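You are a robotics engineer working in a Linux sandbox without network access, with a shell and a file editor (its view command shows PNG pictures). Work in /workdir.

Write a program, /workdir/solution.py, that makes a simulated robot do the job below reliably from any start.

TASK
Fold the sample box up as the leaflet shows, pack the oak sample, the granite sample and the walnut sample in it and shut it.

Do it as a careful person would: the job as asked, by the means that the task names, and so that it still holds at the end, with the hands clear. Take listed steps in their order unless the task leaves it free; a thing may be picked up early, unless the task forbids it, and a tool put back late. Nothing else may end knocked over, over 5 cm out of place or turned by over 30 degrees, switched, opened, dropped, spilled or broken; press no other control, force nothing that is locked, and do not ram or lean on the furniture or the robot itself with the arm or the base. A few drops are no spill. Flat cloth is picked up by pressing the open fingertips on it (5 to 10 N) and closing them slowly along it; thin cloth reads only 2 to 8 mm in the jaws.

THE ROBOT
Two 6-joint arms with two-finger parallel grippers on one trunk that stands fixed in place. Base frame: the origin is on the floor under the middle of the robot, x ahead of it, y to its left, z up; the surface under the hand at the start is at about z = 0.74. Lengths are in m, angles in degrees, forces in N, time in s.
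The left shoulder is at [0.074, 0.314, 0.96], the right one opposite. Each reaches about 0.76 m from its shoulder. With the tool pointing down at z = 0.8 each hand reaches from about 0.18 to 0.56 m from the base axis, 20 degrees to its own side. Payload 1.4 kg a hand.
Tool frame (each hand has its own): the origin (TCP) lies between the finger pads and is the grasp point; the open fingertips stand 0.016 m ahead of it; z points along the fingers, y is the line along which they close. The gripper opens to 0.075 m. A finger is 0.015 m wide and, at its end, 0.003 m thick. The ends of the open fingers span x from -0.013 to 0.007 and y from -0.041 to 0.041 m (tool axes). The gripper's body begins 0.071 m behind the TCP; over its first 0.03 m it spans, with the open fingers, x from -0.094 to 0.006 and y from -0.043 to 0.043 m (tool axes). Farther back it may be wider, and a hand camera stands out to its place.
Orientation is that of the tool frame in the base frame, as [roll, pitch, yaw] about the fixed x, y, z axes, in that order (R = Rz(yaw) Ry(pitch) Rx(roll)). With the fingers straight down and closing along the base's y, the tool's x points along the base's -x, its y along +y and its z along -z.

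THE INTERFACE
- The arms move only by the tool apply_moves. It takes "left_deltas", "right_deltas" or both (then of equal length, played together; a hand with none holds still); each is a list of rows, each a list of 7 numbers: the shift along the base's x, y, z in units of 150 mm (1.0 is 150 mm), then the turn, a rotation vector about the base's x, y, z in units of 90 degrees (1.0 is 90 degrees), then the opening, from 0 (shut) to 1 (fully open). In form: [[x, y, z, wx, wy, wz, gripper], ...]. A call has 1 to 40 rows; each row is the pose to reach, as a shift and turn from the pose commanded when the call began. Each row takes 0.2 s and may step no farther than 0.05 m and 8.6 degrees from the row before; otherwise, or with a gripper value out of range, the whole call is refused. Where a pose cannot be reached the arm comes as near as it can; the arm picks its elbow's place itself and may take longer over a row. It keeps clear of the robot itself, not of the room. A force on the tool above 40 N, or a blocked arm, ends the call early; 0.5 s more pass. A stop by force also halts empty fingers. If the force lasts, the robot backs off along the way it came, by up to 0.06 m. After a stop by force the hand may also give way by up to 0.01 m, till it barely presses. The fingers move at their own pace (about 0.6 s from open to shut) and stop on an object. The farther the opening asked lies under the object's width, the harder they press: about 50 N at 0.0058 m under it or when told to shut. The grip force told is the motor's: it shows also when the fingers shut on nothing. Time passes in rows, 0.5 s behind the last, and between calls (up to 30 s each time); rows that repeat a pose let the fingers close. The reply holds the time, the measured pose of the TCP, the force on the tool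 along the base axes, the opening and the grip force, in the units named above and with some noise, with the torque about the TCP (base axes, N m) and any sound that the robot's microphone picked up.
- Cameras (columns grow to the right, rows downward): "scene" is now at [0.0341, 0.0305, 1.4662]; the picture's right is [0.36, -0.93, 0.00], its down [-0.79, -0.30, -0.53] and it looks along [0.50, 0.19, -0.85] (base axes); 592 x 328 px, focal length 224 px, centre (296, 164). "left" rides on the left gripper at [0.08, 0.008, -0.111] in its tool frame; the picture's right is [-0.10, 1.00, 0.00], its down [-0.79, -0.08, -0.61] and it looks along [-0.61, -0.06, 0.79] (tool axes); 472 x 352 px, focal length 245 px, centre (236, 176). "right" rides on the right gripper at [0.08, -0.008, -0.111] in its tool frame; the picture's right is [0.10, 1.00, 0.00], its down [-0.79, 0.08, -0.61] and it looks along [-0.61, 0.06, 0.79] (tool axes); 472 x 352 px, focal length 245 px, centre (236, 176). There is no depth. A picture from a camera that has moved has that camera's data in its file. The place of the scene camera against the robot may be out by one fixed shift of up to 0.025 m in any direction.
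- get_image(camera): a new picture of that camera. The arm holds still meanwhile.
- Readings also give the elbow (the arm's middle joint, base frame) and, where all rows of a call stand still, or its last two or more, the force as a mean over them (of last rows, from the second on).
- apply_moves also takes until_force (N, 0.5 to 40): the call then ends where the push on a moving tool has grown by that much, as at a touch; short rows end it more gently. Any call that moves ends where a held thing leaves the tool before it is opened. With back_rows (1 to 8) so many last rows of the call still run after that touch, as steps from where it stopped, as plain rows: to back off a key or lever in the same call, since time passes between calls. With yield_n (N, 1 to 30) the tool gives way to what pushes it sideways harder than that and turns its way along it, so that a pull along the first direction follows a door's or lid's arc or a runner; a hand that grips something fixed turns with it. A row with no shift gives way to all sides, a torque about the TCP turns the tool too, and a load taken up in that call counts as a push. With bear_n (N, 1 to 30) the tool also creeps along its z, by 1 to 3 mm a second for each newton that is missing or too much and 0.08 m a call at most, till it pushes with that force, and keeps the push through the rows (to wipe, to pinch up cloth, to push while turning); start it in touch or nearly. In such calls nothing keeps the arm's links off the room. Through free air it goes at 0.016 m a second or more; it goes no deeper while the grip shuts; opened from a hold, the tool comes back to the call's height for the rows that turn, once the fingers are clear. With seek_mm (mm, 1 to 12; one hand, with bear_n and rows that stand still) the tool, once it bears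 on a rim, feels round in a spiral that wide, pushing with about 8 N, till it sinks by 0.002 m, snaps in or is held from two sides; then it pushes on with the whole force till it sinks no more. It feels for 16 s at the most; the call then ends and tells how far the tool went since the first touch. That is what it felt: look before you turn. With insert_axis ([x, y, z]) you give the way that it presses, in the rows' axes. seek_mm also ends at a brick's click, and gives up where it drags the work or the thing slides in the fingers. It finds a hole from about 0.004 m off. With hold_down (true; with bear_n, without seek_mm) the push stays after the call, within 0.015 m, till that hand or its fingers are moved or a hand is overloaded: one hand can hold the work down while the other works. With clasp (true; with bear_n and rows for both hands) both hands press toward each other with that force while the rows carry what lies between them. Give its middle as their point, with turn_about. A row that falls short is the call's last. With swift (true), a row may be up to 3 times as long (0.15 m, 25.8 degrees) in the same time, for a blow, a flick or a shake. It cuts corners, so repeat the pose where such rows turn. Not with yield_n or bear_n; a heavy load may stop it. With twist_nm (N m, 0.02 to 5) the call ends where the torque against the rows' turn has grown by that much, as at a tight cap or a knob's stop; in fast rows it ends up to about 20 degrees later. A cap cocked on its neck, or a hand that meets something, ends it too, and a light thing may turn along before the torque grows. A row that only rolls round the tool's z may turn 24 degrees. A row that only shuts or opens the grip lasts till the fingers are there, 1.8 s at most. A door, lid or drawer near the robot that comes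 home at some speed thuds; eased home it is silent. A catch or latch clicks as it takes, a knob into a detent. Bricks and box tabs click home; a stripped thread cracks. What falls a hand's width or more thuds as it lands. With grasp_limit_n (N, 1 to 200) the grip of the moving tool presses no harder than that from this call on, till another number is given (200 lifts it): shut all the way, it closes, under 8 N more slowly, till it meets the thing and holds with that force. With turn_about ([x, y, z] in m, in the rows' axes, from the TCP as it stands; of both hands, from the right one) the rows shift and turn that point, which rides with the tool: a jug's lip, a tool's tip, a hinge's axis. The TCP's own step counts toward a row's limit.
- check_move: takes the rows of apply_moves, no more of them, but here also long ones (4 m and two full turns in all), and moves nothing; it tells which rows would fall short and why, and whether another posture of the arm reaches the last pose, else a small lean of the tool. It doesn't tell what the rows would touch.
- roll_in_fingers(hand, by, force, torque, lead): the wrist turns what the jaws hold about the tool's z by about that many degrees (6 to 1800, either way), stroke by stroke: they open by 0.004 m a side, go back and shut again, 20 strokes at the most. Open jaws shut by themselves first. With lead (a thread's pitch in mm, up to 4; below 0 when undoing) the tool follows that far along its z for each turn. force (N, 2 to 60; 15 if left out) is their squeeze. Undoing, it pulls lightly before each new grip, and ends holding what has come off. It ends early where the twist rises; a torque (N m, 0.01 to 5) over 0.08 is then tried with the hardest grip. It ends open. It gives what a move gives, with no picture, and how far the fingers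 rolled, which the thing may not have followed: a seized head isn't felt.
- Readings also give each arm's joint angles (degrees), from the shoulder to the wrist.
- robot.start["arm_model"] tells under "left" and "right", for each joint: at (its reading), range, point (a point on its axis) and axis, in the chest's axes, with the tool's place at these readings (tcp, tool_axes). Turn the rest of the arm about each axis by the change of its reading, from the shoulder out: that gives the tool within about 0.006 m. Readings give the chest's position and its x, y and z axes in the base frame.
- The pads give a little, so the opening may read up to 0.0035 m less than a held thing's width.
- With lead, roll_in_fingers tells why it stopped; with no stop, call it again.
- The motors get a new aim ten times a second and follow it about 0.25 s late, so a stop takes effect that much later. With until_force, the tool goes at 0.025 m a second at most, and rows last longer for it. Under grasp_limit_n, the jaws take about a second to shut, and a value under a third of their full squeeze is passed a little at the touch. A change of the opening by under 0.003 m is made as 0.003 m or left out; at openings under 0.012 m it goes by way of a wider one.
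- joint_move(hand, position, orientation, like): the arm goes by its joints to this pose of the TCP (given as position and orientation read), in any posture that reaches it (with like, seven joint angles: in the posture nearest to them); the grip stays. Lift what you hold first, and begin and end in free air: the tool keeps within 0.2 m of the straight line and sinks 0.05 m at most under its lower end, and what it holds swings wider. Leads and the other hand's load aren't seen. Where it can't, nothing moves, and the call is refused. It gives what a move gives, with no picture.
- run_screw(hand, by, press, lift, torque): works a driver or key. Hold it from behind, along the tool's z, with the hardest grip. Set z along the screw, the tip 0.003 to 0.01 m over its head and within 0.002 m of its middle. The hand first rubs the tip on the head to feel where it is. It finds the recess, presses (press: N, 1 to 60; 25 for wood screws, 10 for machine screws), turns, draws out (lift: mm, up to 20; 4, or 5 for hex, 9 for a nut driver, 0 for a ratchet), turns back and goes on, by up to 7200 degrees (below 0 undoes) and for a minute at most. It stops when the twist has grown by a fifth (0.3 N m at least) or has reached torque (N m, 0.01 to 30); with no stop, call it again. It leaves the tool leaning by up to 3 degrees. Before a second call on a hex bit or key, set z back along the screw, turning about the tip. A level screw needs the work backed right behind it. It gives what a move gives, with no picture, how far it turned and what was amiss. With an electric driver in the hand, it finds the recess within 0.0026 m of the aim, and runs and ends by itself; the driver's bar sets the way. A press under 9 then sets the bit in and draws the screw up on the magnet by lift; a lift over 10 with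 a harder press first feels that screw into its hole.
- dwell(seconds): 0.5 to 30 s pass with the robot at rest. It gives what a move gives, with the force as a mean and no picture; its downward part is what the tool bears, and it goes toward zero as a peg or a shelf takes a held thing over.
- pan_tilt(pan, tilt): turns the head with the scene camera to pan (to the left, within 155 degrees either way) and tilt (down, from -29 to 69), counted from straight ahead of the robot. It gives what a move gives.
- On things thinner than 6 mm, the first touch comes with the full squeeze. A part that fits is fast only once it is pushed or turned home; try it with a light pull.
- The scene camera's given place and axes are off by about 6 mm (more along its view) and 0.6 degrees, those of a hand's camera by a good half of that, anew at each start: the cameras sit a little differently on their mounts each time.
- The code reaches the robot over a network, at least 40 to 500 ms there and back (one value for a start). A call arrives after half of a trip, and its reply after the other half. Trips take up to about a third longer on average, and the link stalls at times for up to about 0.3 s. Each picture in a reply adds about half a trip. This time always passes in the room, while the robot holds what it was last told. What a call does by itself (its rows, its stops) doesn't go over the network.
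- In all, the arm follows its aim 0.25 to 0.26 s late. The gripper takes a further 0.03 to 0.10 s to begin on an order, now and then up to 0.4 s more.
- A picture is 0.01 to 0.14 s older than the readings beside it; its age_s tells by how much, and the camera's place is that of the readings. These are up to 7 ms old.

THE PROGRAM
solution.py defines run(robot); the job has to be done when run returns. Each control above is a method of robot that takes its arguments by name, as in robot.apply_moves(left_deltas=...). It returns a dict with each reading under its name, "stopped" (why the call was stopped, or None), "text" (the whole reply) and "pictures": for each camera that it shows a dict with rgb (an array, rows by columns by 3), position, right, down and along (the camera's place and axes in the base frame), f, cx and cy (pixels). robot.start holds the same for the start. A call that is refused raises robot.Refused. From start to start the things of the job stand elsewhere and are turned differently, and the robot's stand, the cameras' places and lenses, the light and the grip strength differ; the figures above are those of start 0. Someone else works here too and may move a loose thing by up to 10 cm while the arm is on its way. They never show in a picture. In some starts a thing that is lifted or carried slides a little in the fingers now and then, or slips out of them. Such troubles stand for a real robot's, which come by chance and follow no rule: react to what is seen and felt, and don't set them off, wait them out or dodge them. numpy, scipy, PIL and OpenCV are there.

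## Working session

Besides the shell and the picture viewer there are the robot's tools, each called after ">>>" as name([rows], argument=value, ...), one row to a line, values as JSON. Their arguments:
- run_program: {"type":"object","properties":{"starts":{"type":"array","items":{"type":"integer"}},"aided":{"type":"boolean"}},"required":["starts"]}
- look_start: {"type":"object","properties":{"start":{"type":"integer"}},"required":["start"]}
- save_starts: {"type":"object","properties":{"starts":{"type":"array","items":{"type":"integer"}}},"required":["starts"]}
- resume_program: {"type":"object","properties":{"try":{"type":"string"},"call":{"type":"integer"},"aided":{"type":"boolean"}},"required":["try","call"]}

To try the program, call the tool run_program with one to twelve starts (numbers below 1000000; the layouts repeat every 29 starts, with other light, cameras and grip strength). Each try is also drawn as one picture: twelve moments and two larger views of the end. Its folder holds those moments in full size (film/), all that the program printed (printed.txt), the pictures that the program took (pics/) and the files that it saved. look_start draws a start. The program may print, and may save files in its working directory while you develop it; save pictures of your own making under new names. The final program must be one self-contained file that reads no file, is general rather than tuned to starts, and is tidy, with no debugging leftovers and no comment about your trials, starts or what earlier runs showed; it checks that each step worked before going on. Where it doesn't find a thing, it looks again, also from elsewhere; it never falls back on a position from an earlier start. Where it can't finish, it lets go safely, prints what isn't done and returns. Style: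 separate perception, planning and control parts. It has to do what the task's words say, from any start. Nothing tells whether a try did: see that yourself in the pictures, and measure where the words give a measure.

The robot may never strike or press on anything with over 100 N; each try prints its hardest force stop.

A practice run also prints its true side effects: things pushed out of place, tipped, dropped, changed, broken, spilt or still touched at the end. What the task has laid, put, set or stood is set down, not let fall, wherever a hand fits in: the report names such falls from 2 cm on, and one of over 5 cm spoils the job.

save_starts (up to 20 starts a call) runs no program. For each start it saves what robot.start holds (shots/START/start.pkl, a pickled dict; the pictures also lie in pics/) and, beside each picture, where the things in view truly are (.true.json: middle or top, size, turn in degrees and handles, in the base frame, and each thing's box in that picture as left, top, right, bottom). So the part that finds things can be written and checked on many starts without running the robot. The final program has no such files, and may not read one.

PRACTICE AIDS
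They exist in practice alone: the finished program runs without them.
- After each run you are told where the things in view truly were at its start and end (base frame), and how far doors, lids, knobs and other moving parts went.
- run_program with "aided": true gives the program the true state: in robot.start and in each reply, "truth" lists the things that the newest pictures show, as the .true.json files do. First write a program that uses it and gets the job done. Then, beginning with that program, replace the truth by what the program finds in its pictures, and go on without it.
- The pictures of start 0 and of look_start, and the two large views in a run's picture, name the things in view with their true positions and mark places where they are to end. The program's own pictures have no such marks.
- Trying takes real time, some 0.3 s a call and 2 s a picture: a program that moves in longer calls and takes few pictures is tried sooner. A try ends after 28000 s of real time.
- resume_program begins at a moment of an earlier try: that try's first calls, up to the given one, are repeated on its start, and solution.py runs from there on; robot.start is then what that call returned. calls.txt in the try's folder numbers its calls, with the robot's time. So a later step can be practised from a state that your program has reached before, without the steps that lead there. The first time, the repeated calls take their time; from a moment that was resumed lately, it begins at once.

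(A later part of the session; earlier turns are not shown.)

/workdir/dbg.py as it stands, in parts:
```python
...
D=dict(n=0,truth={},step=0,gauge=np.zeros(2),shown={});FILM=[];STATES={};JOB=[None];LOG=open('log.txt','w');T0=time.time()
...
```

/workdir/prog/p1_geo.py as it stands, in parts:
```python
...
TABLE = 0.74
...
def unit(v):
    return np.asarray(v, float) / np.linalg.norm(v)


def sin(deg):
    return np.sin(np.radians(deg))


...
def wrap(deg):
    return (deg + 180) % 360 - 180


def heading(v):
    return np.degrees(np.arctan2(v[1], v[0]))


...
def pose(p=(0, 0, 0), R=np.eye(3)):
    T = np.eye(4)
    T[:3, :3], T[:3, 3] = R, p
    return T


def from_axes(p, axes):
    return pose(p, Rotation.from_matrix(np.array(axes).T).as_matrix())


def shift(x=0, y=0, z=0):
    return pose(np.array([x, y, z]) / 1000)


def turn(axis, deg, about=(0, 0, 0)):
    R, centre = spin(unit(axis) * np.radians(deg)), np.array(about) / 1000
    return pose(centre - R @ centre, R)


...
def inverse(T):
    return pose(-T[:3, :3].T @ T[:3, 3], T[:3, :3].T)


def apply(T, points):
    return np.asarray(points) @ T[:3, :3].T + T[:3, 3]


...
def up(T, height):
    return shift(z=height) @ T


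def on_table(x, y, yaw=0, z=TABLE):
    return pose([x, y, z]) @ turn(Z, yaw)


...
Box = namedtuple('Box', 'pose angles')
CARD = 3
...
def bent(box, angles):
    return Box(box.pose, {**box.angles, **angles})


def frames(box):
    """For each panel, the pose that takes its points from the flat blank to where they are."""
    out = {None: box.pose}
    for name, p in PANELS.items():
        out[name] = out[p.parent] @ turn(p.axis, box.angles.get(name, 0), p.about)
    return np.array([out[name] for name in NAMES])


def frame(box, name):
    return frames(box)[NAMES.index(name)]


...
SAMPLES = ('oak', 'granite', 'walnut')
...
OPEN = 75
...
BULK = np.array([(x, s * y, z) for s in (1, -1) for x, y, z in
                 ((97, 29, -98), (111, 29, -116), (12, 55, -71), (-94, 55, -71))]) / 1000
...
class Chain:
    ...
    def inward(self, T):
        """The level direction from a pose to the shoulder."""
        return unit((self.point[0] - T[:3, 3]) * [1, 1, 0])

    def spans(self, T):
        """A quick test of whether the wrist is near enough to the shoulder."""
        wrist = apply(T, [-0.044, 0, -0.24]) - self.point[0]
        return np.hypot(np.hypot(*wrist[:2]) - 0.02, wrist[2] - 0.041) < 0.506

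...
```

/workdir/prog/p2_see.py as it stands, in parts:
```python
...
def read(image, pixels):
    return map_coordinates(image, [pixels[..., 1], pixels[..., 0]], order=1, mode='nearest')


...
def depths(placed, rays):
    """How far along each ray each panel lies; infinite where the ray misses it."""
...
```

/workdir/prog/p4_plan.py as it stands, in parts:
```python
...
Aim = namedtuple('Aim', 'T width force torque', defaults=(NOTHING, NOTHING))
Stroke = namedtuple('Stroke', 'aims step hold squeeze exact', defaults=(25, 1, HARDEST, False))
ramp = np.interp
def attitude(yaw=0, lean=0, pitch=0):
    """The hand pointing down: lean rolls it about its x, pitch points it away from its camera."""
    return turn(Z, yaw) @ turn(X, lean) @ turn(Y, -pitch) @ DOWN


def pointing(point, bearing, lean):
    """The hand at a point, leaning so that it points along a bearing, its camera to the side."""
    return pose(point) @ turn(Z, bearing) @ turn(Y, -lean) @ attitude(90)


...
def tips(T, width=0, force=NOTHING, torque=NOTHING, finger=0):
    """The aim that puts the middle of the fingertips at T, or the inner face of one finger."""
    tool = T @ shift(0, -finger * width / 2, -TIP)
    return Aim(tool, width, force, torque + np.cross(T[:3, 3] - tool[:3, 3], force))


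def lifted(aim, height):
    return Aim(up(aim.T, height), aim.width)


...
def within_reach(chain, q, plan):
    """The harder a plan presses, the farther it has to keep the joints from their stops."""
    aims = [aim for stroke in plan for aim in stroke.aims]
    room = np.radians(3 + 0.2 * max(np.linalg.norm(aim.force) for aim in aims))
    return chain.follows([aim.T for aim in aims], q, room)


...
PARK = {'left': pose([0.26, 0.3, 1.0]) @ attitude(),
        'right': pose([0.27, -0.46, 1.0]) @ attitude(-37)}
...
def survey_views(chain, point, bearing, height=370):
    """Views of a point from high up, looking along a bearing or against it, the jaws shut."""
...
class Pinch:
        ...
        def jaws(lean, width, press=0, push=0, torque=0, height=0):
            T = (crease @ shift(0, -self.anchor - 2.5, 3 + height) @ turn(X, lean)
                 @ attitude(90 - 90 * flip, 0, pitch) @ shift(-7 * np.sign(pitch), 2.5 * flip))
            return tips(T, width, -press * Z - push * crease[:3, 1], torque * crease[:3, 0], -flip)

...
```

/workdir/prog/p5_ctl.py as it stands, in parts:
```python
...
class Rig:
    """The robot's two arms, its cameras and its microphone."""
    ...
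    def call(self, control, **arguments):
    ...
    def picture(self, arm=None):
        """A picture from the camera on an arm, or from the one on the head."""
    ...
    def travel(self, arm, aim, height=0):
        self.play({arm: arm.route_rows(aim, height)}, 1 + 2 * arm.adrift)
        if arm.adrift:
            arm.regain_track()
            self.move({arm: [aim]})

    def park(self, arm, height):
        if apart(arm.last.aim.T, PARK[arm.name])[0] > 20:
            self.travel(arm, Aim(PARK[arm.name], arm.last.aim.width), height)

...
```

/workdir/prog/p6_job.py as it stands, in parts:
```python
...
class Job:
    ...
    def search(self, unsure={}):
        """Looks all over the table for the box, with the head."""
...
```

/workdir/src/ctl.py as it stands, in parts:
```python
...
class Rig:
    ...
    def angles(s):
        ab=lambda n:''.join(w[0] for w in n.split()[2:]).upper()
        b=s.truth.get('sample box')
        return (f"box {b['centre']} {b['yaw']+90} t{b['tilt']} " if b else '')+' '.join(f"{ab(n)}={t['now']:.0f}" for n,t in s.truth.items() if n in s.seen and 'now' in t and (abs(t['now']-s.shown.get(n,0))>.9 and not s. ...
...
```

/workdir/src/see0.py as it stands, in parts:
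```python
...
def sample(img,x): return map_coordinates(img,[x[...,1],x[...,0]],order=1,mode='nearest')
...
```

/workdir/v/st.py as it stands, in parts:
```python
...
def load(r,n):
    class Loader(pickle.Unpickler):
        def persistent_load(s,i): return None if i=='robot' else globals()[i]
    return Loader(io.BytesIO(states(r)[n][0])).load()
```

```bash
cd /workdir; cat dbg.py; echo ------; cat exp/s3.py; echo ------; cat exp/s4.py; echo -----; cat v/s1.py v/s2.py v/st.py v/sdata.py; cat v/ed.py; cat rs.sh last.sh; ls; ls exp v
```

```text
# ===== practice layer (not part of the final program) =====
import pickle, sys, types, time, traceback
np.set_printoptions(precision=1, suppress=True, linewidth=200)
TRUE={'front':'front wall','top':'wall top','inner':'inner wall','back':'back wall','lid':'lid','tuck':'lid flap',**{(k,s):f"{'left' if s>0 else 'right'} {n}" for s in (1,-1) for k,n in (('side','side'),('front ear','front ear'),('back ear','back ear'),('wing','lid wing'))}}
SHORT={k:(k[:2].upper() if isinstance(k,str) else ''.join(w[0] for w in k[0].split()).upper()+'+-'[k[1]<0]) for k in NAMES}
D=dict(n=0,truth={},step=0,gauge=np.zeros(2),shown={});FILM=[];STATES={};JOB=[None];LOG=open('log.txt','w');T0=time.time()
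COST={}
class Late(Exception): pass
LIMIT=[3000,700];RETRY=False
def say(*a,loud=False):
    print(f"[{D['n']}]",*a,file=LOG,flush=True)
    if loud: print(f"[{D['n']}]",*a)
def wrapped(owner,name):
    def deco(f):
        old=owner[name] if isinstance(owner,dict) else getattr(owner,name)
        g=lambda *a,**k:f(old,*a,**k)
        if isinstance(owner,dict): owner[name]=g
        else: setattr(owner,name,g)
    return deco
class Saver(pickle.Pickler):
    def persistent_id(s,o):
        if o is JOB[0].rig.robot: return 'robot'
        if isinstance(o,type) and globals().get(o.__name__) is o and o.__module__ in (__name__,'collections'): return o.__name__
def checkpoint():
    import io
    b=io.BytesIO();Saver(b).dump(JOB[0]);STATES[D['n']]=(b.getvalue(),copy.deepcopy(D))
def flush():
    pickle.dump(STATES,open('states.pkl','wb'));pickle.dump(FILM,open('film.pkl','wb'))
@wrapped(Rig,'call')
def _(old,s,control,**k):
    D['n']+=1
    if time.time()-T0>LIMIT[0] or time.time()-D.get('t',time.time())>LIMIT[1]: raise Late()
    t1=time.time()
    try: r=old(s,control,**k)
    except Halted as e: say('REFUSED',e,loud=True);raise
    c=COST.setdefault(control,[0,0]);c[0]+=1;c[1]=round(c[1]+time.time()-t1,1)
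    if control=='check_move' and 'short' in r['text']: say('check:',r['text'][:150])
    ex=[l for l in r['text'].split('\n') if l and not l.startswith(('left_','right_','chest','head pan','clock','stops so far','left joints','right joints'))]
    if ex and control=='apply_moves': say('says:',' | '.join(ex)[:260],loud=bool(r['stopped']) or 'heard' in r['text'] or 'reach' in r['text'])
    if r.get('truth') and control=='get_image': D['truth'].update({t['name']:t for t in r['truth']})
    if control=='get_image': FILM.append(dict(n=D['n'],cam=k['camera'],raw=r['pictures'][k['camera']],truth=r.get('truth')))
    return r
@wrapped(Rig,'picture')
def _(old,s,arm=None):
    p=old(s,arm);b=JOB[0].box
    FILM[-1].update(T=p.T.copy(),grey=p.grey,hands=[(a.T,a.width/1000,a.joints) for a in s.arms],box=(b.pose,dict(b.angles)),q=getattr(p,'q',None),mount=getattr(p,'mount',None),gauge=D['gauge'],step=D['step'])
    return p
def place(arm):
    B=JOB[0].box.pose
    if B is None: return ''
    return f"{arm.name[0]} tip {np.round(apply(inverse(B)@arm.T,[0,0,.016])*1000).astype(int)} err {np.round(B[:3,:3].T@(arm.T-arm.last.aim.T)[:3,3]*1000).astype(int)} {np.degrees(B[:3,:3].T@unspin(arm.T[:3,:3]@arm.last.aim.T[:3,:3].T)).round().astype(int)} F {np.round(B[:3,:3].T@arm.load[:3]).astype(int)} w{arm.width:.0f}/{arm.last.aim.width:.0f}"
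def truths():
    out=''
    for k,n in TRUE.items():
        t=D['truth'].get('sample box '+n)
        if t and abs(t['now']-D['shown'].get(k,0))>1.4: D['shown'][k]=t['now'];out+=f" {SHORT[k]}={t['now']:.0f}"
    return out
PEEK=[]
@wrapped(Rig,'perform')
def _(old,s,arm,plan):
    for st in plan:
        old(s,arm,[st])
        if st.aims:
            if D['step'] in PEEK: s.picture()
            say('   ',place(arm),truths() if D['step'] in PEEK else '')
def versus(box):
    t=D['truth'].get('sample box');out=f"at {box.pose[0,3]:.3f} {box.pose[1,3]:.3f} {heading(box.pose[:,0]):.0f}"
    if t:
        c=apply(frame(box,'floor'),[0,0,.0015])
        out+=f" off {(c[:2]-t['centre'][:2]-D['gauge'])*1000} {wrap(2*(heading(box.pose[:,0])-t['yaw']-90))/2:.1f} t{t['tilt']}"
    for k,n in TRUE.items():
        e=box.angles.get(k,0)+(box.angles.get('floor',0) if k=='back' else 0);t=D['truth'].get('sample box '+n)
        if t and (abs(t['now']-e)>4 or abs(t['now']-D['shown'].get(k,0))>2): D['shown'][k]=t['now'];out+=f" {SHORT[k]} {e:.0f}/{t['now']:.0f}"
        elif not t and abs(e-D['shown'].get(k,0))>2: D['shown'][k]=e;out+=f" {SHORT[k]} {e:.0f}"
    return out
@wrapped(globals(),'track_box')
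def _(old,pictures,box,unsure={},reach=120):
    t=time.time();f=old(pictures,box,unsure,reach);FILM[-1].setdefault('tracks',[]).append(dict(count=len(pictures),box=tuple(box),unsure=unsure,reach=reach,got=tuple(f.box)))
    say(f'  track {f.found} {f.share:.2f} {time.time()-t:.1f}s');return f
@wrapped(globals(),'refit_box')
def _(old,pictures,box,slack,*a,**k):
    f=old(pictures,box,slack,*a,**k)
    if slack==2: say(f'  hover {f.found} {f.share:.2f} {offset(inverse(box.pose)@f.box.pose)[[0,1,5]]}')
    return f
@wrapped(globals(),'calibrate_arm')
def _(old,*a):
    r=old(*a);say('calibration',len(a[1]),r and r[0],loud=r is None);return r
@wrapped(Job,'look')
def _(old,s,*a,**k):
    old(s,*a,**k);say('look',versus(s.box));checkpoint()
@wrapped(Rig,'back_off')
def _(old,s,arm):
    D['halts']=D.get('halts',0)+1;old(s,arm)
    if D['halts']>=HALTS: D['halts']=0;raise Late()
HALTS=3
@wrapped(Rig,'insist')
def _(old,s,arm):
    say('    before',place(arm));old(s,arm)
@wrapped(Job,'search')
def _(old,s,*a,**k):
    r=old(s,*a,**k);say('search',versus(s.box),loud=D['step']>0);return r
@wrapped(Pinch,'__init__')
def _(old,s,*a):
    old(s,*a);say(f'pinch {s.name} {s.start:.0f}->{s.top:.0f} anchor {s.anchor:.0f}')
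@wrapped(Job,'get_ready')
def _(old,s):
    old(s);t=D['truth'].get('sample box')
    if t: D['gauge']=s.box.pose[:2,3]-t['centre'][:2]
    say('bench',np.round(np.array(s.bench)*1000),'gauge',D['gauge']*1000,'head',s.rig.head_error[0]*1000)
def noted(step):
    def f():
        try: return step()
        except Trouble as e:
            say('TROUBLE',e,[f'{x.name}:{x.lineno}' for x in traceback.extract_tb(e.__traceback__) if x.name not in ('_','<lambda>','f')][:6],loud=True);raise
    return f
STOP=99;EXTRA=None
def run(robot):
    if robot.start['clock']>0:
        import io
        _,n,states=min(pickle.load(open('/workdir/resume.pkl','rb')),key=lambda e:abs(e[0]-robot.start['clock']));STATES.update({k:v for k,v in states.items() if k<=n});blob,d=states[n];D.update(d);D['t']=time.time()
        class Loader(pickle.Unpickler):
            def persistent_load(s,i): return robot if i=='robot' else globals()[i]
        job=JOB[0]=Loader(io.BytesIO(blob)).load()
    else: job=JOB[0]=Job(Rig(robot))
    steps=job.steps();marks=[]
    try:
        while D['step']<min(len(steps),STOP):
            D['t']=time.time();checkpoint();say('STEP',D['step'],steps[D['step']][0],f'{time.time()-T0:.0f}s');marks.append(f"{D['step']}@{D['n']}")
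            f=noted(steps[D['step']][1]);job.attempt(f) if RETRY else f();D['step']+=1
        checkpoint()
        D['t']=time.time()
        if EXTRA: EXTRA(job)
        job.withdraw();say('DONE',loud=True)
    except Trouble as e: say('GAVE UP in',D['step'],e,loud=True)
    except Late: say('LATE in',D['step'],loud=True)
    finally: flush();say(COST);print(' '.join(marks),f'{time.time()-T0:.0f}s')
------
import itertools
def wrap(a): return (a+180)%360-180
def bearing(arm,p): return np.degrees(np.arctan2(*(p[:2]-arm.chain.point[0][:2])[::-1]))
def within(arm,T,slack=0):
    """quick test: is the wrist inside the arm's sphere"""
    w=apply(T,[-.044,0,-.24])-arm.chain.point[0]
    return np.hypot(np.hypot(*w[:2])-.02,w[2]-.041)<.512-slack
HAND=np.array([(x,y,z) for x,ys,z in ((97,(-29,29),-114),(111,(-29,29),-132),(12,(-55,55),-87),(-94,(-55,55),-87)) for y in ys])/1000
def grasps(arm,S):
    az=bearing(arm,S[:3,3]);y0=yaw_of(S)+90;y0+=180*(abs(wrap(az-y0))>90);side=np.sign(wrap(az-y0));out=[]
    for b,p,l,off in itertools.product((0,8,15,22,30),(0,10,20,27,34,40,45),(0,5,10),(0,10,20)):
        G=pose(S[:3,3])@turn(Z,y0)@shift(-off,0,2+25*np.sin(np.radians(l))/np.cos(np.radians(b))+7*np.sin(np.radians(p)))@att(side*b,side*l,p)
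        if within(arm,aim(G).T,.004) and apply(G,HAND)[:,2].min()>TABLE+(.034 if b<20 else .02):
            out.append((b/8+(abs(p-20)/20)**2+(l/6)**2+(off/14)**2,G,(b,p,l,off)))
    return sorted(out,key=lambda o:o[0])
def pick(g,arm,S):
    for cost,G,how in grasps(arm,S):
        over=pose(.025*unit((arm.chain.point[0]-G[:3,3])*[1,1,0]))@up(G,60)
        if feasible(arm,[aim(over),aim(up(G,25)),aim(G)]): break
    else: raise Trouble('no grasp')
    print(arm.name,how)
    g.swing({arm:aim(up(over,60),75)});g.move({arm:[aim(over,75),aim(up(G,28),75)]});g.settle(arm);g.image(arm.name)
    g.move({arm:[aim(G,75)]},step=8,hold=2);g.image(arm.name);g.log('down',arm)
    g.move({arm:[aim(G,x) for x in (70,65,60,55,50,45,40,0)]},hold=3,grasp_limit_n=200);g.image(arm.name);g.log('shut',arm)
    g.move({arm:[aim(up(G,15),0),aim(over,0)]},step=12);g.image(arm.name);g.log('up',arm);arm.bias=np.zeros(6)
    return how
def drops(arm,B,v,how):
    b,p0,l0,off=how;out=[]
    for yaw,p,l,u in itertools.product((0,180),(0,10,20,25,30,35),(-10,-5,0,5,10),(-12,0,12,24)):
        G=B@shift(u,v,3)@turn(Z,yaw)@shift(-off,0,2+25*np.sin(np.radians(l0))+7*np.sin(np.radians(p0)))@att(0,l,p)
        P=apply(inverse(B)@G,HAND)*1000
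        if within(arm,aim(G).T,.004) and (P[:,2]>np.where(P[:,0]>70,(P[:,0]-76)*.87+6,np.where(P[:,0]>-90,55,10))).all():
            out.append((((p-p0)/12)**2+(l/6)**2+((u-12)/15)**2,G,(yaw,p,l,u)))
    return sorted(out,key=lambda o:o[0])
def put(g,arm,B,v,how):
    for cost,G,w in drops(arm,B,v,how):
        over=pose(.02*unit((arm.chain.point[0]-G[:3,3])*[1,1,0]))@up(G,120)
        if feasible(arm,[aim(over),aim(up(G,60)),aim(G)]): break
    else: raise Trouble('no drop')
    print(arm.name,w)
    A=arm.aim.T;g.move({arm:[Aim(pose(.03*unit((arm.chain.point[0]-A[:3,3])*[1,1,0]))@up(A,60))]})
    g.swing({arm:aim(over,0)});g.move({arm:[aim(up(G,65),0)]});g.settle(arm);g.image(arm.name);g.log('over',arm)
    g.move({arm:[aim(up(G,15),0)]},step=10)
    g.move({arm:[aim(G,0),aim(G,0,F=-4*Z)]},step=5,hold=2,grasp_limit_n=20);g.image(arm.name);g.log('set',arm)
    g.move({arm:[aim(G,0),aim(G,58)]},hold=4,grasp_limit_n=200)
    g.move({arm:[aim(up(G,60),58),aim(over,58)]},step=15);g.image(arm.name);arm.bias=np.zeros(6)
def true_sample(g,name):
    t=g.truth[name+' sample'];return g.note['gauge']@pose([*t['centre'][:2],t['foot_top_z'][0]])@turn(Z,t['yaw'])
------
def lid_point(b,l,rho,v=0,off=0): return apply(frame(np.eye(4),{'back':b,'lid':l},'lid'),np.array([125.4+rho,v,-off])/1000)
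def pointing(p,az,e,flip): return pose(p)@turn(Z,az)@turn(Y,e-90)@turn(Z,90*flip)@DOWN
def shut(g,B,b0):
    L,R=g.L,g.R;f=np.interp;az=yaw_of(B)-168;u=B[:3,0]
    H=lambda x,z,lean:hand(B,x,0,z,-90,lean,0)
    stop=H(-82,42,35)
    g.swing({R:aim(up(stop@shift(0,0,-30),40),0)});g.move({R:[aim(stop@shift(0,0,-12),0),aim(stop,0)]},step=10);g.log('stop',R)
    def P(b,l,off=3,N=1.4,rho=None):
        n=frame(B,{'back':b,'lid':l},'lid')[:3,2]
        return aim(pointing(apply(B,lid_point(b,l,rho or f(b+l,[40,110],[120,100]),0,off)),az,f(b+l,[40,90,160],[20,25,48]),1),0,F=N*n)
    under=P(b0,0,22,0)
    g.swing({L:Aim(up(under.T@shift(0,0,-70),30),0)});g.move({L:[Aim(under.T@shift(0,0,-50),0),under]});g.log('under',L)
    way=[P(b,(b-b0)/4,N=(b-b0)/30) for b in np.linspace(b0,82,10)]+[P(f(l,[50,68],[82,88]),l,N=f(l,[50,68],[1.4,2.5])) for l in range(13,69,5)]
    g.move({L:way},step=10,hold=2);state(g,peek=1);g.log('push',L)
    g.move({R:[aim(H(-108,45,35),0),aim(H(-108,56,14),0)]},step=10);state(g,('scene','right'),peek=1);g.log('ready',R)
    for xs in ((-98,-92,-86),(-82,-78,-74),(-71,-68,-65)):
        g.move({R:[aim(H(x,56,14),0,F=f(x,[-94,-84,-66],[0,4,6])*(u+.4*Z)) for x in xs],L:[P(88,68,N=f(x,[-94,-84],[2.5,5])) for x in xs]},step=10,hold=2);state(g,peek=1);g.log('tuck',R,L)
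    g.image('right')
    g.move({L:[P(90,l,N=8) for l in (72,75,78,81)],R:[aim(H(-65,56,14),0,F=6*(u+.4*Z))]},step=10,hold=2);state(g,('scene','right'),peek=1);g.log('in',R,L)
    g.move({R:[aim(H(-80,58,14),0),aim(H(-105,75,20),0)]},step=10);state(g,('scene','right'),peek=1);g.log('away',L)
    g.move({L:[P(90,l,N=10) for l in (84,87,90)]+[P(90,90,N=14)]},step=10,hold=3);state(g,peek=1);g.log('home',L)
    g.move({L:[P(90,90,N=0),P(90,90,40,0)]},step=10);state(g,peek=1);g.log('free')
    park(g,L,R);g.wait(30);state(g,peek=1);g.log('later')
-----
exec(open('/workdir/v/sdata.py').read())
np.set_printoptions(precision=2)
def shots(cams=('scene','left','right')):
    import json
    for k in range(29):
        s=pickle.load(open(f'/workdir/shots/{k}/start.pkl','rb'))
        for cam in cams:
            t=json.load(open(f'/workdir/shots/{k}/pics/000_{cam}.true.json'));t=t if isinstance(t,list) else t.get('things',t)
            ts={x['name'].split()[0]:x for x in t if x['name'].endswith(' sample')}
            if ts: p=Picture(s['pictures'][cam]);p.rgb=s['pictures'][cam]['rgb'];p.n=k;p.cam=cam;yield p,ts,None
def stats(p,T,xs,ys,z):
    P=np.array([(x,y,z) for x in xs for y in ys])/1000;px=p.pixels(apply(inverse(p.T)@T,P))
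    if (np.abs(px-p.centre)>p.centre).any() or read(p.free,px).min()<1: return None
    rough=np.sqrt(cv2.GaussianBlur((p.light-cv2.GaussianBlur(p.light,(0,0),2))**2,(0,0),2))
    return np.array([np.median(read(i,px)) for i in (p.light,p.red,p.warm,rough)])
if __name__=='__main__':
  for r in ('061','064','079','074_start5','074_start17'):
    for p,ts,f in list(film(r))[::(1 if r<'07' else 4)]:
        o=f'{r} {p.n} {p.cam[0]} ref {np.median(p.light[p.free>0]):.2f} '
        for k,t in ts.items():
            T=true_pose(t,f.get('gauge',np.zeros(2)))
            if t['centre'][2]>.765 or np.linalg.norm(T[:3,3]-p.T[:3,3])>.6: continue
            s=stats(p,T,range(-14,15,4),range(-25,5,4),19);b=stats(p,T,range(-15,16,5),(-50,-47),0)
            if s is not None: o+=f'{k[0]} {s} '+(f'b {b[:3]} ' if b is not None and k=='granite' else '')
        if '[' in o: print(o)
exec(open('/workdir/v/s1.py').read().replace("__name__=='__main__'","0"))
import time
from mont import mont
np.set_printoptions(precision=0)
def draw(p,S,col):
    px=p.pixels(apply(inverse(p.T)@S,np.array([[-37,-25,19],[37,-25,19],[37,25,19],[-37,25,19]])/1000))
    cv2.polylines(p.show,[np.round(px*16).astype('i4')],True,col,1,cv2.LINE_AA,4)
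def test(ps,ts,gauge=np.zeros(2),reach=220,heights=(9,),point=None):
    o=''
    for p in ps: p.show=(255*(p.rgb[:,:,::-1]/255.)**.75).astype('u1').copy()
    for k,col in zip(SAMPLES,((0,255,255),(0,255,0),(255,0,255))):
        t=ts.get(k);T=true_pose(t,gauge) if t else None
        S=find_sample(ps,k,point if point is not None else [.6,.15],reach,heights)
        for p in ps: draw(p,S.pose,col)
        o+=f' {k[0]} {S.score:.2f} '+(f'{(S.pose-T)[:3,3]*1000} {wrap(heading(S.pose[:,0])-t["yaw"]-90):.0f}' if t else '-')
    return o
if __name__=='__main__':
    ims=[];F=[x for x in film('079')];t0=time.time()
    for p,ts,f in F[-5:]+F[-40:-5:9]:
        print(p.n,p.cam,test([p],ts,f['gauge']));ims.append(p.show[::-1,::-1])
    print(time.time()-t0)
    print('two',test([F[-3][0],F[-2][0]],F[-2][1],f['gauge'],heights=(0,9,18,27)),test([F[-1][0],F[-3][0]],F[-2][1],f['gauge'],heights=(0,9,18,27)),time.time()-t0)
    for p,ts,f in shots(('scene',)):
        c=np.mean([t['centre'] for t in ts.values()],0);print(p.n,test([p],ts,point=c,reach=300))
    mont(ims,'v/a.png',3,1.3)
"""load a checkpointed job offline"""
import pickle,glob,io,sys
for f in sorted(glob.glob('/workdir/prog/p*.py')): exec(open(f).read())
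np.set_printoptions(precision=1,suppress=True,linewidth=170)
def states(r): return pickle.load(open(glob.glob(f'/workdir/runs/{r}*/states.pkl')[0],'rb'))
def load(r,n):
    class Loader(pickle.Unpickler):
        def persistent_load(s,i): return None if i=='robot' else globals()[i]
    return Loader(io.BytesIO(states(r)[n][0])).load()
exec(open('/workdir/v/st.py').read())
def true_pose(t,gauge=np.zeros(2)): return on_table(*(np.array(t['centre'][:2])+gauge),t['yaw'],t['foot_top_z'][0])
def film(r):
    for f in pickle.load(open(glob.glob(f'/workdir/runs/{r}*/film.pkl')[0],'rb')):
        ts={t['name'].split()[0]:t for t in f['truth'] or [] if t['name'].endswith(' sample')}
        if ts and f['cam']!='scene':
            p=Picture(f['raw'],f.get('grey'));p.T=f['T'];p.rgb=f['raw']['rgb'];p.n=f['n'];p.cam=f['cam']
            for T,w,jj in f['hands']:
                for h in hand_hulls(T,w*1000): p.cover(p.free,h,0,3)
            yield p,ts,f
def sub(f,a,b,n=1):
    s=open(f).read();assert s.count(a)>=1,(f,a);open(f,'w').write(s.replace(a,b) if n==0 else s.replace(a,b,n))
def between(f,a,b,new):
    s=open(f).read();i=s.index(a);k=s.index(b,i);open(f,'w').write(s[:i]+new+s[k:])
g,se,sa,pl,c,j=['/workdir/prog/'+n for n in ('p1_geo.py','p2_see.py','p3_samples.py','p4_plan.py','p5_ctl.py','p6_job.py')]
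#!/bin/bash
# rs.sh run call [run call ...]
cd /workdir; python3 - "$@" <<'P'
import pickle,glob,sys
out=[]
for r,n in zip(sys.argv[1::2],map(int,sys.argv[2::2])):
    d=glob.glob(f'runs/{r}*')[0];m=pickle.load(open(d+'/states.pkl','rb'));assert n in m,sorted(m)
    t=[float(l.split()[1]) for l in open(d+'/calls.txt') if l.split()[0]==str(n)][0];out.append((t,n,m))
pickle.dump(out,open('resume.pkl','wb'))
P
#!/bin/bash
# montage of the pictures of the last run: last.sh cols scale [skip]
cd /workdir; R=${RUN:-$(ls -d runs/* | tail -1)}; echo $R
python3 - <<P
import glob,cv2,numpy as np
from mont import mont
fs=[f for f in sorted(glob.glob('$R/pics/*.png')) if not f.split('/')[-1].startswith('000')]
fs=fs[${3:-0}:][:${4:-12}]
ims=[]
for f in fs:
    i=cv2.imread(f)
    if 'scene' not in f: i=i[::-1,::-1]
    else: i=i[:,60:532]
    i=(255*(i/255.)**0.75).astype('u1').copy()
    cv2.putText(i,f.split('/')[-1][:-4],(3,14),0,0.5,(0,255,255),1);ims.append(i)
mont(ims,'v/a.png',${1:-3},${2:-1.2})
P
__pycache__
dbg.py
exp
last.sh
mk.sh
mont.py
pics
prog
prog_074
resume.pkl
rs.sh
runs
shots
solution.py
src
start0
tab.py
v
exp:
c1.py
c2.py
e1.py
e10.py
e11.py
e12.py
e13.py
e14.py
e15.py
e2.py
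e3.py
e4.py
e5.py
e6.py
e7.py
e8.py
e9.py
g1.py
k0.py
k1.py
k2.py
k3.py
lay.py
r.py
s1.py
s2.py
s3.py
s4.py
x1.py
x2.py
x3.py

v:
a.png
armfit.py
avg.png
b.png
c.png
col.py
ed.py
fits.pkl
flatfit.py
ik1.py
ims.pkl
m.py
off.py
p.py
rect.py
refine.py
s1.py
s2.py
sdata.py
st.py
stiff.py
t.py
t1.py
t10.py
t11.py
t12.py
t2.py
t3.py
t4.py
t5.py
t6.py
t7.py
t8.py
t9.py
tips.py
tips2.py
tr.py
```

View /workdir/v/a.png

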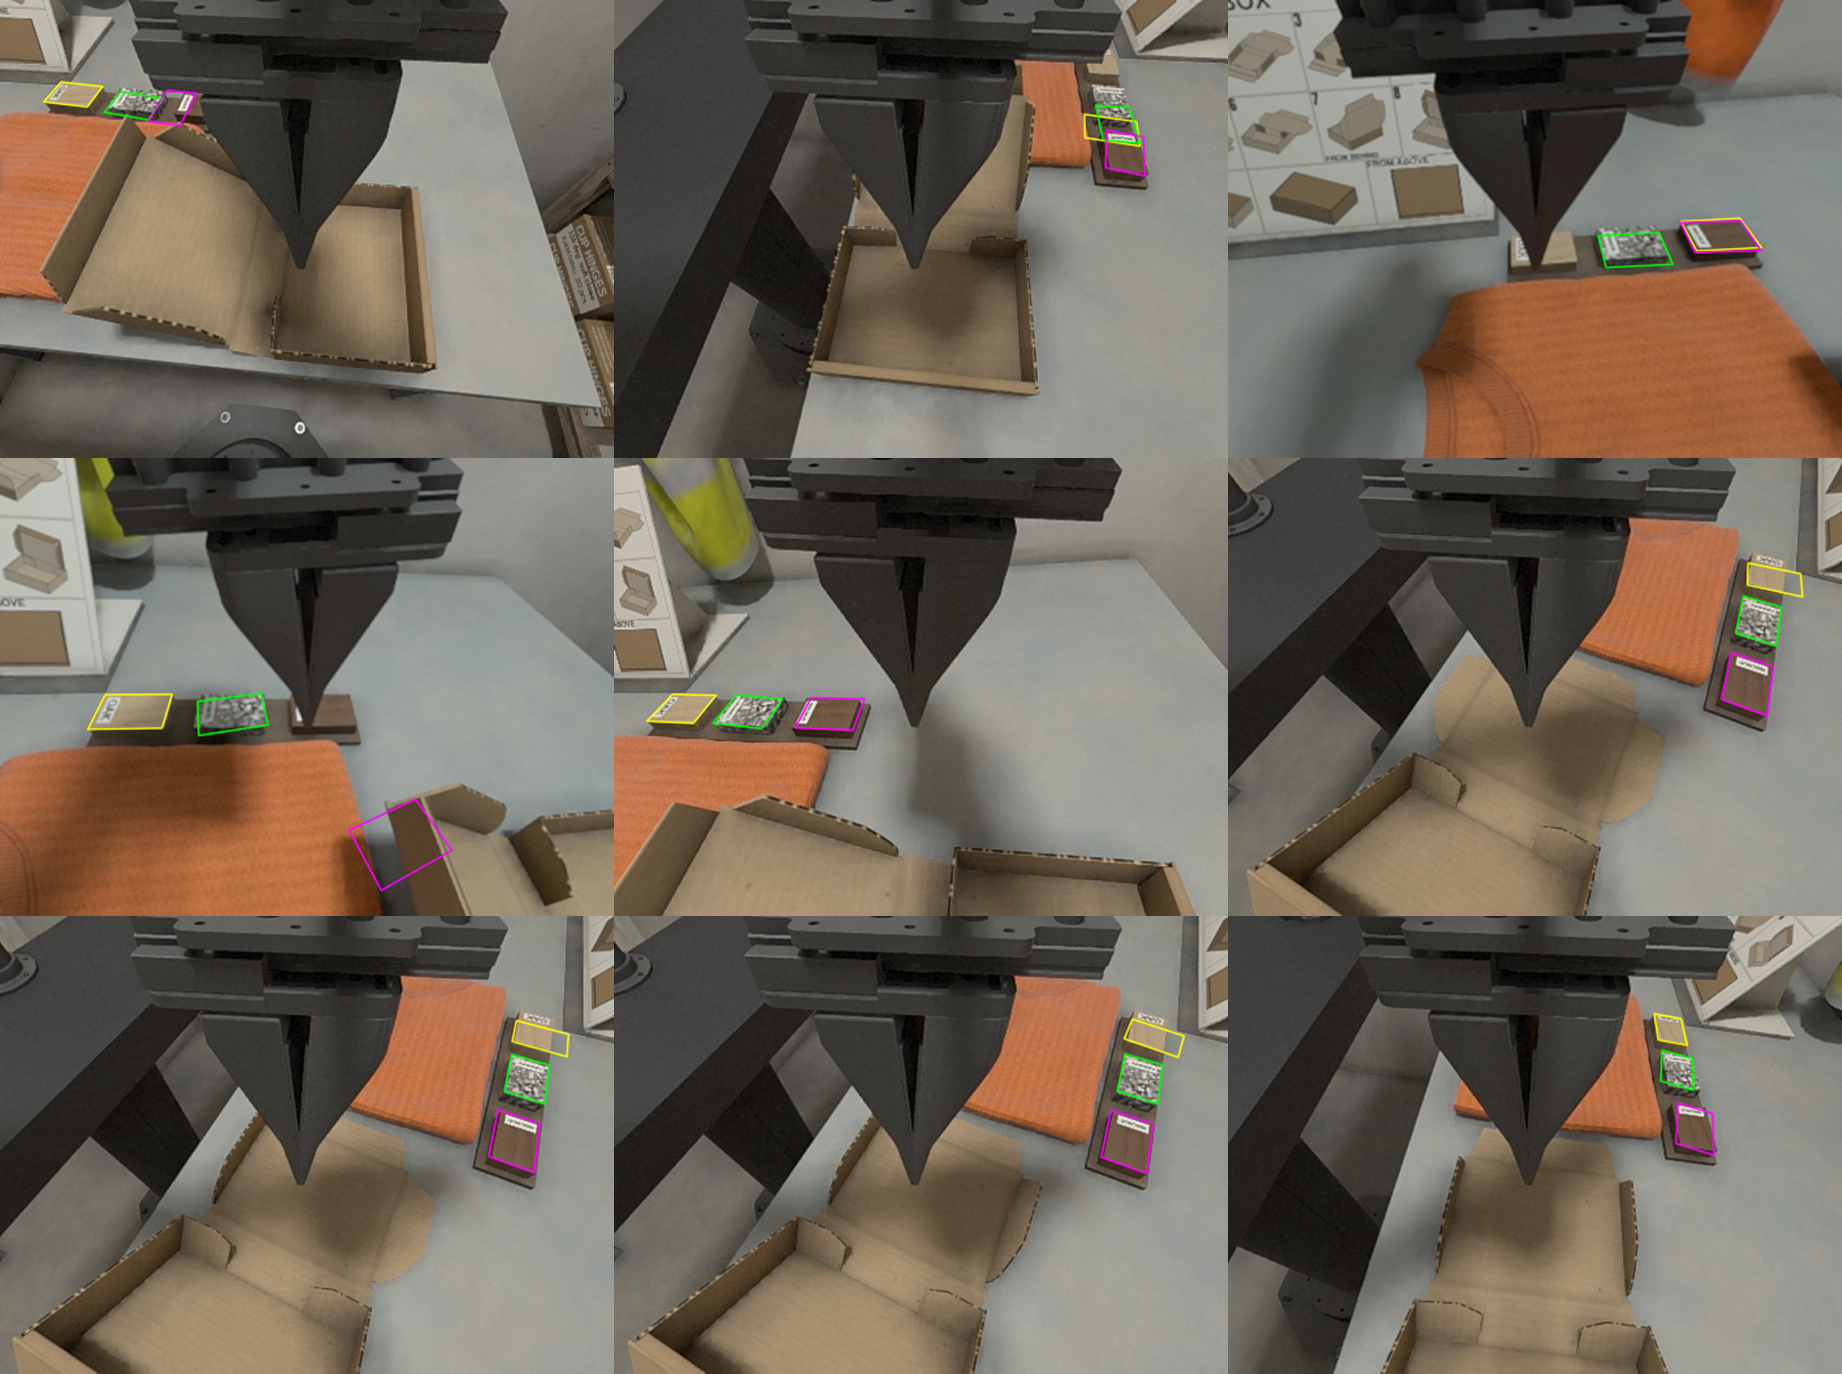

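```bash
cd /workdir; cat >> prog/p4_plan.py <<'EOF'

# --- packing ---

SEARCH_POINTS = [np.array([x, y, TABLE]) for x in (0.6, 0.45, 0.3)
                 for y in (0.15, 0.35, -0.05, -0.25, -0.45)]
WEIGHT = {'oak': 0.5, 'granite': 1.9, 'walnut': 0.5}


def close_views(chain, point, aside=0):
    """Views in which a point lies well clear of the fingers."""
    bearing = chain.bearing(pose(point)) + aside
    return survey_views(chain, apply(pose(point) @ turn(Z, bearing), [0.07, 0, 0]), bearing, 290)


def fouls(box, T, lowest):
    """Whether the gripper's body or the camera would touch the box or come too near the table."""
    middle, rays = T @ shift(z=-120), 1.05 * (BULK + [0, 0, 0.12])
    return (depths(inverse(middle) @ frames(box), rays).min() < 1
            or apply(T, BULK)[:, 2].min() < TABLE + lowest / 1000)


def hovering(chain, aim, height):
    return Aim(pose(height / 3000 * chain.inward(aim.T)) @ up(aim.T, height), aim.width)


def pick_plans(chain, box, sample, most):
    """Takes a sample across its width, in ways that are no more awkward than most.

    Far out, the hand is also turned and leant toward the shoulder, and the jaws square the sample.
    """
    def awkward(way):
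        skew, pitch, lean, short = way
        return skew / 8 + (pitch / 20 - 1) ** 2 + (lean / 6) ** 2 + (short / 14) ** 2

    off = wrap(2 * (chain.bearing(sample) - heading(sample[:, 0]))) / 2
    foot, side = pose(sample[:3, 3]) @ turn(Z, chain.bearing(sample) - off), np.sign(off)
    ways = itertools.product((0, 8, 15, 22, 30), (0, 10, 20, 27, 34, 40, 45), (0, 5, 10), (0, 10, 20))
    for skew, pitch, lean, short in sorted((w for w in ways if awkward(w) <= most), key=awkward):
        T = (foot @ shift(-short, 0, 2 + 25 * sin(lean) + 7 * sin(pitch))
             @ attitude(side * skew, side * lean, pitch))
        around, shut = tips(T, min(63 + skew / 2, OPEN)), tips(T)
        if chain.spans(shut.T) and not fouls(box, shut.T, 34 if skew < 20 else 22):
            yield [Stroke([hovering(chain, around, 60), lifted(around, 28)]), Stroke([around], 8, 2),
                   Stroke([shut], hold=3), Stroke([lifted(shut, 15), hovering(chain, shut, 60)], 12)]


def held_pose(T, sample):
    """Where a sample lies in the tool frame once the jaws have squared it."""
    foot, normal = apply(inverse(T), sample[:3, 3]) * [1, 0, 1], unit(T[2, :3] * [1, 0, 1])
    return from_axes(foot, [np.cross(Y, normal), Y, normal])


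def put_plans(chain, box, held, packed, weight):
    """Sets a sample on the tray's floor beside those that are packed.

    If the hand has to be pitched otherwise than it was, the sample turns in the loosened jaws.
    """
    def awkward(way):
        v, u, _, change, lean = way
        taken = any((np.abs(apply(inverse(box.pose), other[:3, 3])[:2] * 1000 - [u, v]) < [78, 48]).all()
                    for other in packed)
        return 20 * taken + (v + 57) / 19 + (change / 12) ** 2 + (lean / 6) ** 2 + (u / 15) ** 2

    ways = itertools.product((-57, 0, 57), (-12, 0, 12, 24), (0, 180), (0, 8, -8, 16, -16, -24),
                             (0, 5, -5, 10, -10))
    for v, u, yaw, change, lean in sorted(ways, key=awkward):
        T = box.pose @ shift(u, v, CARD) @ turn(Z, yaw) @ turn(Y, -change) @ turn(X, lean) @ inverse(held)
        down, free = Aim(T, 0, weight * Z), Aim(T, 58)
        if chain.spans(T) and not fouls(box, T, 12):
            over = [hovering(chain, down, 90)._replace(force=down.force),
                    *(down._replace(T=up(T, height)) for height in (62, 18))]
            yield [Stroke(over, 12), Stroke([down, Aim(T, 0, -4 * Z)], 5, 2, 20),
                   Stroke([Aim(T, 0), free], hold=4),
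                   Stroke([lifted(free, 62), hovering(chain, free, 90)], 15)]


def in_tray(box, sample):
    return (np.abs(apply(inverse(box.pose), sample[:3, 3])) < [0.055, 0.08, 0.028]).all()


# --- shutting: the two hands' plans have their strokes side by side ---

SHUT = {'back': 88, 'lid': 90, 'tuck': 90}
AJAR = 68


def lid_plans(box):
    """The left fingertips push the lid over, and down once the tuck flap is in."""
    def on_lid(back, lid, push, clear=3):
        face, total = frame(bent(box, {'back': back, 'lid': lid}), 'lid'), back + lid
        point = apply(face, np.array([ramp(total, [40, 110], [245, 225]), 0, -clear]) / 1000)
        lean = ramp(total, [40, 90, 160], [70, 65, last])
        return tips(pointing(point, heading(box.pose[:, 0]) - 180 + aside, lean), 0, push * face[:3, 2])

    back, lid = min(box.angles['back'], 82), min(box.angles.get('lid', 0), AJAR - 10)
    for aside, last in itertools.product((12, 20, 4, 28), (42, 48)):
        first = on_lid(back, lid, 0, 22)
        behind = [Aim(first.T @ shift(z=-by), 0) for by in (70, 50)]
        upright = [on_lid(a, max(lid, (a - back) / 4), (a - back) / 30) for a in np.linspace(back, 82, 10)]
        over = [on_lid(ramp(a, [50, AJAR], [82, 88]), a, ramp(a, [50, AJAR], [1.4, 2.5]))
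                for a in np.linspace(max(lid, 13), AJAR, 12)]
        yield [Stroke([lifted(behind[0], 30), behind[1], first]), Stroke(upright + over), Stroke([]),
               Stroke([on_lid(88, AJAR, push) for push in (2.5, 3, 4.5, 5)]),
               Stroke([on_lid(90, a, 8) for a in (72, 75, 78, 81)]), Stroke([]),
               Stroke([*(on_lid(90, a, 10) for a in (84, 87, 90)), on_lid(90, 90, 14)]),
               Stroke([on_lid(90, 90, 0), on_lid(90, 90, 0, 40)])]


def tuck_plans(box):
    """The right fingertips keep the box from sliding, then push the tuck flap in over the wall."""
    def at(u, z, lean, push=0):
        return tips(box.pose @ shift(u, 0, z) @ attitude(-90, lean), 0, push * (box.pose[:3, 0] + 0.4 * Z))

    stop = at(-82, 42, 35)
    yield [Stroke([Aim(up(stop.T @ shift(z=-30), 40), 0), Aim(stop.T @ shift(z=-12), 0), stop]),
           Stroke([]), Stroke([at(-108, 45, 35), at(-108, 56, 14)]),
           Stroke([at(u, 56, 14, ramp(u, [-94, -84, -66], [0, 4, 6]))
                   for u in (-98, -92, -86, -82, -78, -74, -71, -68, -65)]),
           Stroke([]), Stroke([at(-80, 58, 14), at(-105, 75, 20)]), Stroke([]), Stroke([])]

EOF
cat > exp/x4.py <<'EOF'
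def run(robot):
    job=JOB[0]=Job(Rig(robot));rig=job.rig
    job.box=Box(on_table(0.4,-0.9),{})
    rig.park(job.right,150);rig.picture()
    rig.call('pan_tilt',pan=10,tilt=45);rig.picture()
    def peer(arm,pt,aside=0):
        plan=next(p for p in close_views(arm.chain,pt,aside) if within_reach(arm.chain,arm.last.q,p))
        rig.travel(arm,plan[0].aims[0],150);rig.picture(arm);FILM[-1]['point']=pt
    rig.picture(job.left);rig.picture(job.right)
    for i in (1,0,2,5): peer(job.left,SEARCH_POINTS[i])
    for name in SAMPLES:
        t=D['truth'][name+' sample'];S=on_table(*t['centre'][:2],t['yaw']+90,t['foot_top_z'][0])
        for most,arm in itertools.product((1,3,6,12),(job.right,job.left)):
            plan=next((p for p in pick_plans(arm.chain,job.box,S,most) if within_reach(arm.chain,arm.last.q,p)),None)
            if plan: break
        else: print('no plan',name);continue
        print(name,arm.name,most,end='; ')
        rig.park(job.left if arm is job.right else job.right,150)
        rig.travel(arm,plan[0].aims[0],150);rig.picture(arm);FILM[-1].update(point=S[:3,3],hover=name)
    pickle.dump(FILM,open('film.pkl','wb'))
EOF
cat > v/t13.py <<'EOF'
exec(open('/workdir/v/st.py').read())
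import json,time
job=load('079',732);L,R=job.left,job.right;box0=job.box
print(box0.pose[:2,3],box0.angles)
qL=L.chain.search(PARK['left'],L.q)[0];qR=R.chain.search(PARK['right'],R.q)[0];Q={'left':qL,'right':qR}
def first(arm,plans): return next(((i,p) for i,p in enumerate(plans) if within_reach(arm.chain,Q[arm.name],p)),(None,None))
for k in range(29):
    t={}
    for cam in ('scene','left','right'):
        x=json.load(open(f'/workdir/shots/{k}/pics/000_{cam}.true.json'));x=x if isinstance(x,list) else x.get('things',x);t.update({a['name']:a for a in x})
    sh=[a for n,a in t.items() if 'shirt' in n or 'sweater' in n]
    sy={5:-.134}.get(k)
    if sh: sy=sh[0]['centre'][1]-max(sh[0]['size'][:2])/2
    if k==0: print(sh)
    y=min(sy-.12,-.16);box=Box(on_table(.36,y,90),box0.angles);o=f'{k} y{y:.2f} ';packed=[];t0=time.time()
    for name in SAMPLES:
        if name+' sample' not in t: o+='? ';continue
        a=t[name+' sample'];S=on_table(*a['centre'][:2],a['yaw']+90,a['foot_top_z'][0]);o+=f"| {S[:2,3]*100} "
        for most,arm in itertools.product((1,3,6,12),(R,L)):
            i,p=first(arm,pick_plans(arm.chain,box,S,most))
            if p:
                held=held_pose(p[2].aims[0].T,S);n,d=first(arm,put_plans(arm.chain,box,held,packed,1))
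                if d: break
        else: o+='NONE ';continue
        P=d[1].aims[0].T@held;packed.append(P);o+=f"{arm.name[0]}{most} p{np.degrees(np.arccos(-held[2,2])):.0f} ->{apply(inverse(box.pose),P[:3,3])[:2]*1000} t{np.degrees(np.arccos(min(P[2,2],1))):.0f} "
    print(o,'lid',first(L,lid_plans(box))[0],first(R,tuck_plans(box))[0],f'{time.time()-t0:.1f}s')
EOF
python3 v/t13.py
```

```text
[ 0.4 -0.2] {'floor': np.float64(-7.658795517456563e-07), 'front': np.float64(84.47863154830713), 'top': np.float64(86.81319617562981), 'inner': np.float64(87.98346386288608), 'back': np.float64(35.96565379656817), 'lid': np.float64(-0.00017794738496655117), 'tuck': np.float64(58.65864825074115), ('side', 1): np.float64(86.63036889935304), ('front ear', 1): np.float64(86.47417024019646), ('back ear', 1): np.float64(84.65314305765756), ('wing', 1): np.float64(89.2932063909964), ('side', -1): np.float64(92.47047402989122), ('front ear', -1): np.float64(84.72172978499911), ('back ear', -1): np.float64(86.98906310646336), ('wing', -1): np.float64(92.36849232276485)}Traceback (most recent call last):
  File "/workdir/v/t13.py", line 13, in <module>
    if sh: sy=sh[0]['centre'][1]-max(sh[0]['size'][:2])/2
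                                     ~~~~~^^^^^^^^
KeyError: 'size'
```

```bash
cd /workdir; python3 -c "
import json
x=json.load(open('shots/0/pics/000_scene.true.json'));x=x if isinstance(x,list) else x.get('things',x)
for a in x:
    if 'sample box ' not in a['name']: print(a)
" | cut -c1-330; head -30 exp/lay.py
```

```text
{'name': 'sample box', 'centre': [0.408, -0.082, 0.742], 'size': [0.203, 0.153, 0.003], 'yaw': -97.0, 'tilt': 0, 'foot_top_z': [0.74, 0.744], 'box': [328, 172, 400, 232]}
{'name': 'oak sample', 'centre': [0.595, 0.387, 0.76], 'size': [0.05, 0.075, 0.019], 'yaw': 175.0, 'tilt': 1, 'foot_top_z': [0.75, 0.77], 'box': [253, 112, 274, 129]}
{'name': 'granite sample', 'centre': [0.586, 0.281, 0.76], 'size': [0.05, 0.075, 0.019], 'yaw': 175.0, 'tilt': 1, 'foot_top_z': [0.749, 0.77], 'box': [275, 120, 297, 138]}
{'name': 'walnut sample', 'centre': [0.577, 0.175, 0.759], 'size': [0.05, 0.075, 0.019], 'yaw': 175.0, 'tilt': 1, 'foot_top_z': [0.749, 0.769], 'box': [299, 129, 321, 147]}
{'name': 'orange work t-shirt', 'centre': [0.387, 0.223, 0.751], 'corners': [[0.249, 0.066, 0.766], [0.524, 0.064, 0.747], [0.528, 0.387, 0.752], [0.245, 0.385, 0.75]], 'top_z': 0.773, 'own_corners': [[0.342, 0.38, 0.749], [0.434, 0.38, 0.75], [0.487, 0.278, 0.75], [0.286, 0.278, 0.75]], 'lies_open': 0.28, 'neck': [0.387, 0.406,
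import json,glob,numpy as np
LAY={}
for n in range(29):
    T={}
    for f in glob.glob(f'/workdir/shots/{n}/**/*.true.json',recursive=True):
        j=json.load(open(f));j=j if isinstance(j,list) else j.get('things',j)
        for t in j: T[t['name']]=t
    sh=[t for k,t in T.items() if 'shirt' in k];S=[T[k+' sample'] for k in ('oak','granite','walnut') if k+' sample' in T]
    c=T['granite sample']['centre'];a=np.radians((T['granite sample']['yaw']+90)%180-90);d=np.array([-np.sin(a),np.cos(a)])
    end=np.array(c[:2])-.15*d;b=T['sample box']
    LAY[n]=dict(shirt=sh[0]['centre'] if sh else None,end=end,mid=c[:2],box=b['centre'][:2],yaw=b['yaw']+90,byaw=np.degrees(a))
if __name__=='__main__':
    for n,l in LAY.items(): print(n,'shirt',l['shirt'] and l['shirt'][:2],'board end',l['end'].round(2),round(l['byaw']),'box',np.round(l['box'],2),l['yaw'])
```

```bash
cd /workdir; sed -i "s/if sh: sy=.*/if sh: sy=min(c[1] for c in sh[0]['corners'])/; /if k==0: print/d; /^print(box0/d" v/t13.py; python3 v/t13.py
```

```text
0 y-0.16 | [59.5 38.7] l1 p20 ->[  0. -57.] t9 | [58.6 28.1] l1 p20 ->[0. 0.] t0 | [57.7 17.5] l1 p20 ->[ 0. 57.] t0  lid 0 0 0.1s
1 y-0.21 | [67.9 13.1] l12 p45 ->[0. 0.] t17 | [68.   2.5] NONE | [68.  -8.1] r12 p45 ->[  0. -57.] t0  lid 0 0 0.6s
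2 y-0.21 | [65.7 13.5] l6 p45 ->[0. 0.] t16 | [66.1  2.9] l12 p45 ->[-12.  57.] t16 | [66.5 -7.7] r12 p45 ->[  0. -57.] t0  lid 0 0 0.6s
3 y-0.16 | [55.3 22.7] l1 p20 ->[  0. -57.] t9 | [54.9 12.1] l1 p20 ->[0. 0.] t0 | [54.4  1.5] r1 p34 ->[ 0. 57.] t0  lid 0 0 0.1s
4 y-0.16 | [58. 24.] l1 p20 ->[  0. -57.] t9 | [58.3 13.4] l1 p20 ->[0. 0.] t0 | [58.7  2.8] l3 p40 ->[-12.  57.] t8  lid 0 0 0.1s
5 y-0.25 | [52.9  8.4] r3 p40 ->[  0. -57.] t0 | [52.8 -2.2] r1 p20 ->[0. 0.] t0 | [ 52.7 -12.8] r1 p20 ->[ 0. 57.] t0  lid 0 0 0.3s
6 y-0.16 | [56.8 27.2] l1 p20 ->[  0. -57.] t9 | [56.9 16.6] l1 p20 ->[0. 0.] t0 | [57.  6.] l1 p27 ->[ 0. 57.] t0  lid 0 0 0.1sTraceback (most recent call last):
  File "/workdir/v/t13.py", line 13, in <module>
    y=min(sy-.12,-.16);box=Box(on_table(.36,y,90),box0.angles);o=f'{k} y{y:.2f} ';packed=[];t0=time.time()
          ~~^~~~
TypeError: unsupported operand type(s) for -: 'NoneType' and 'float'
```

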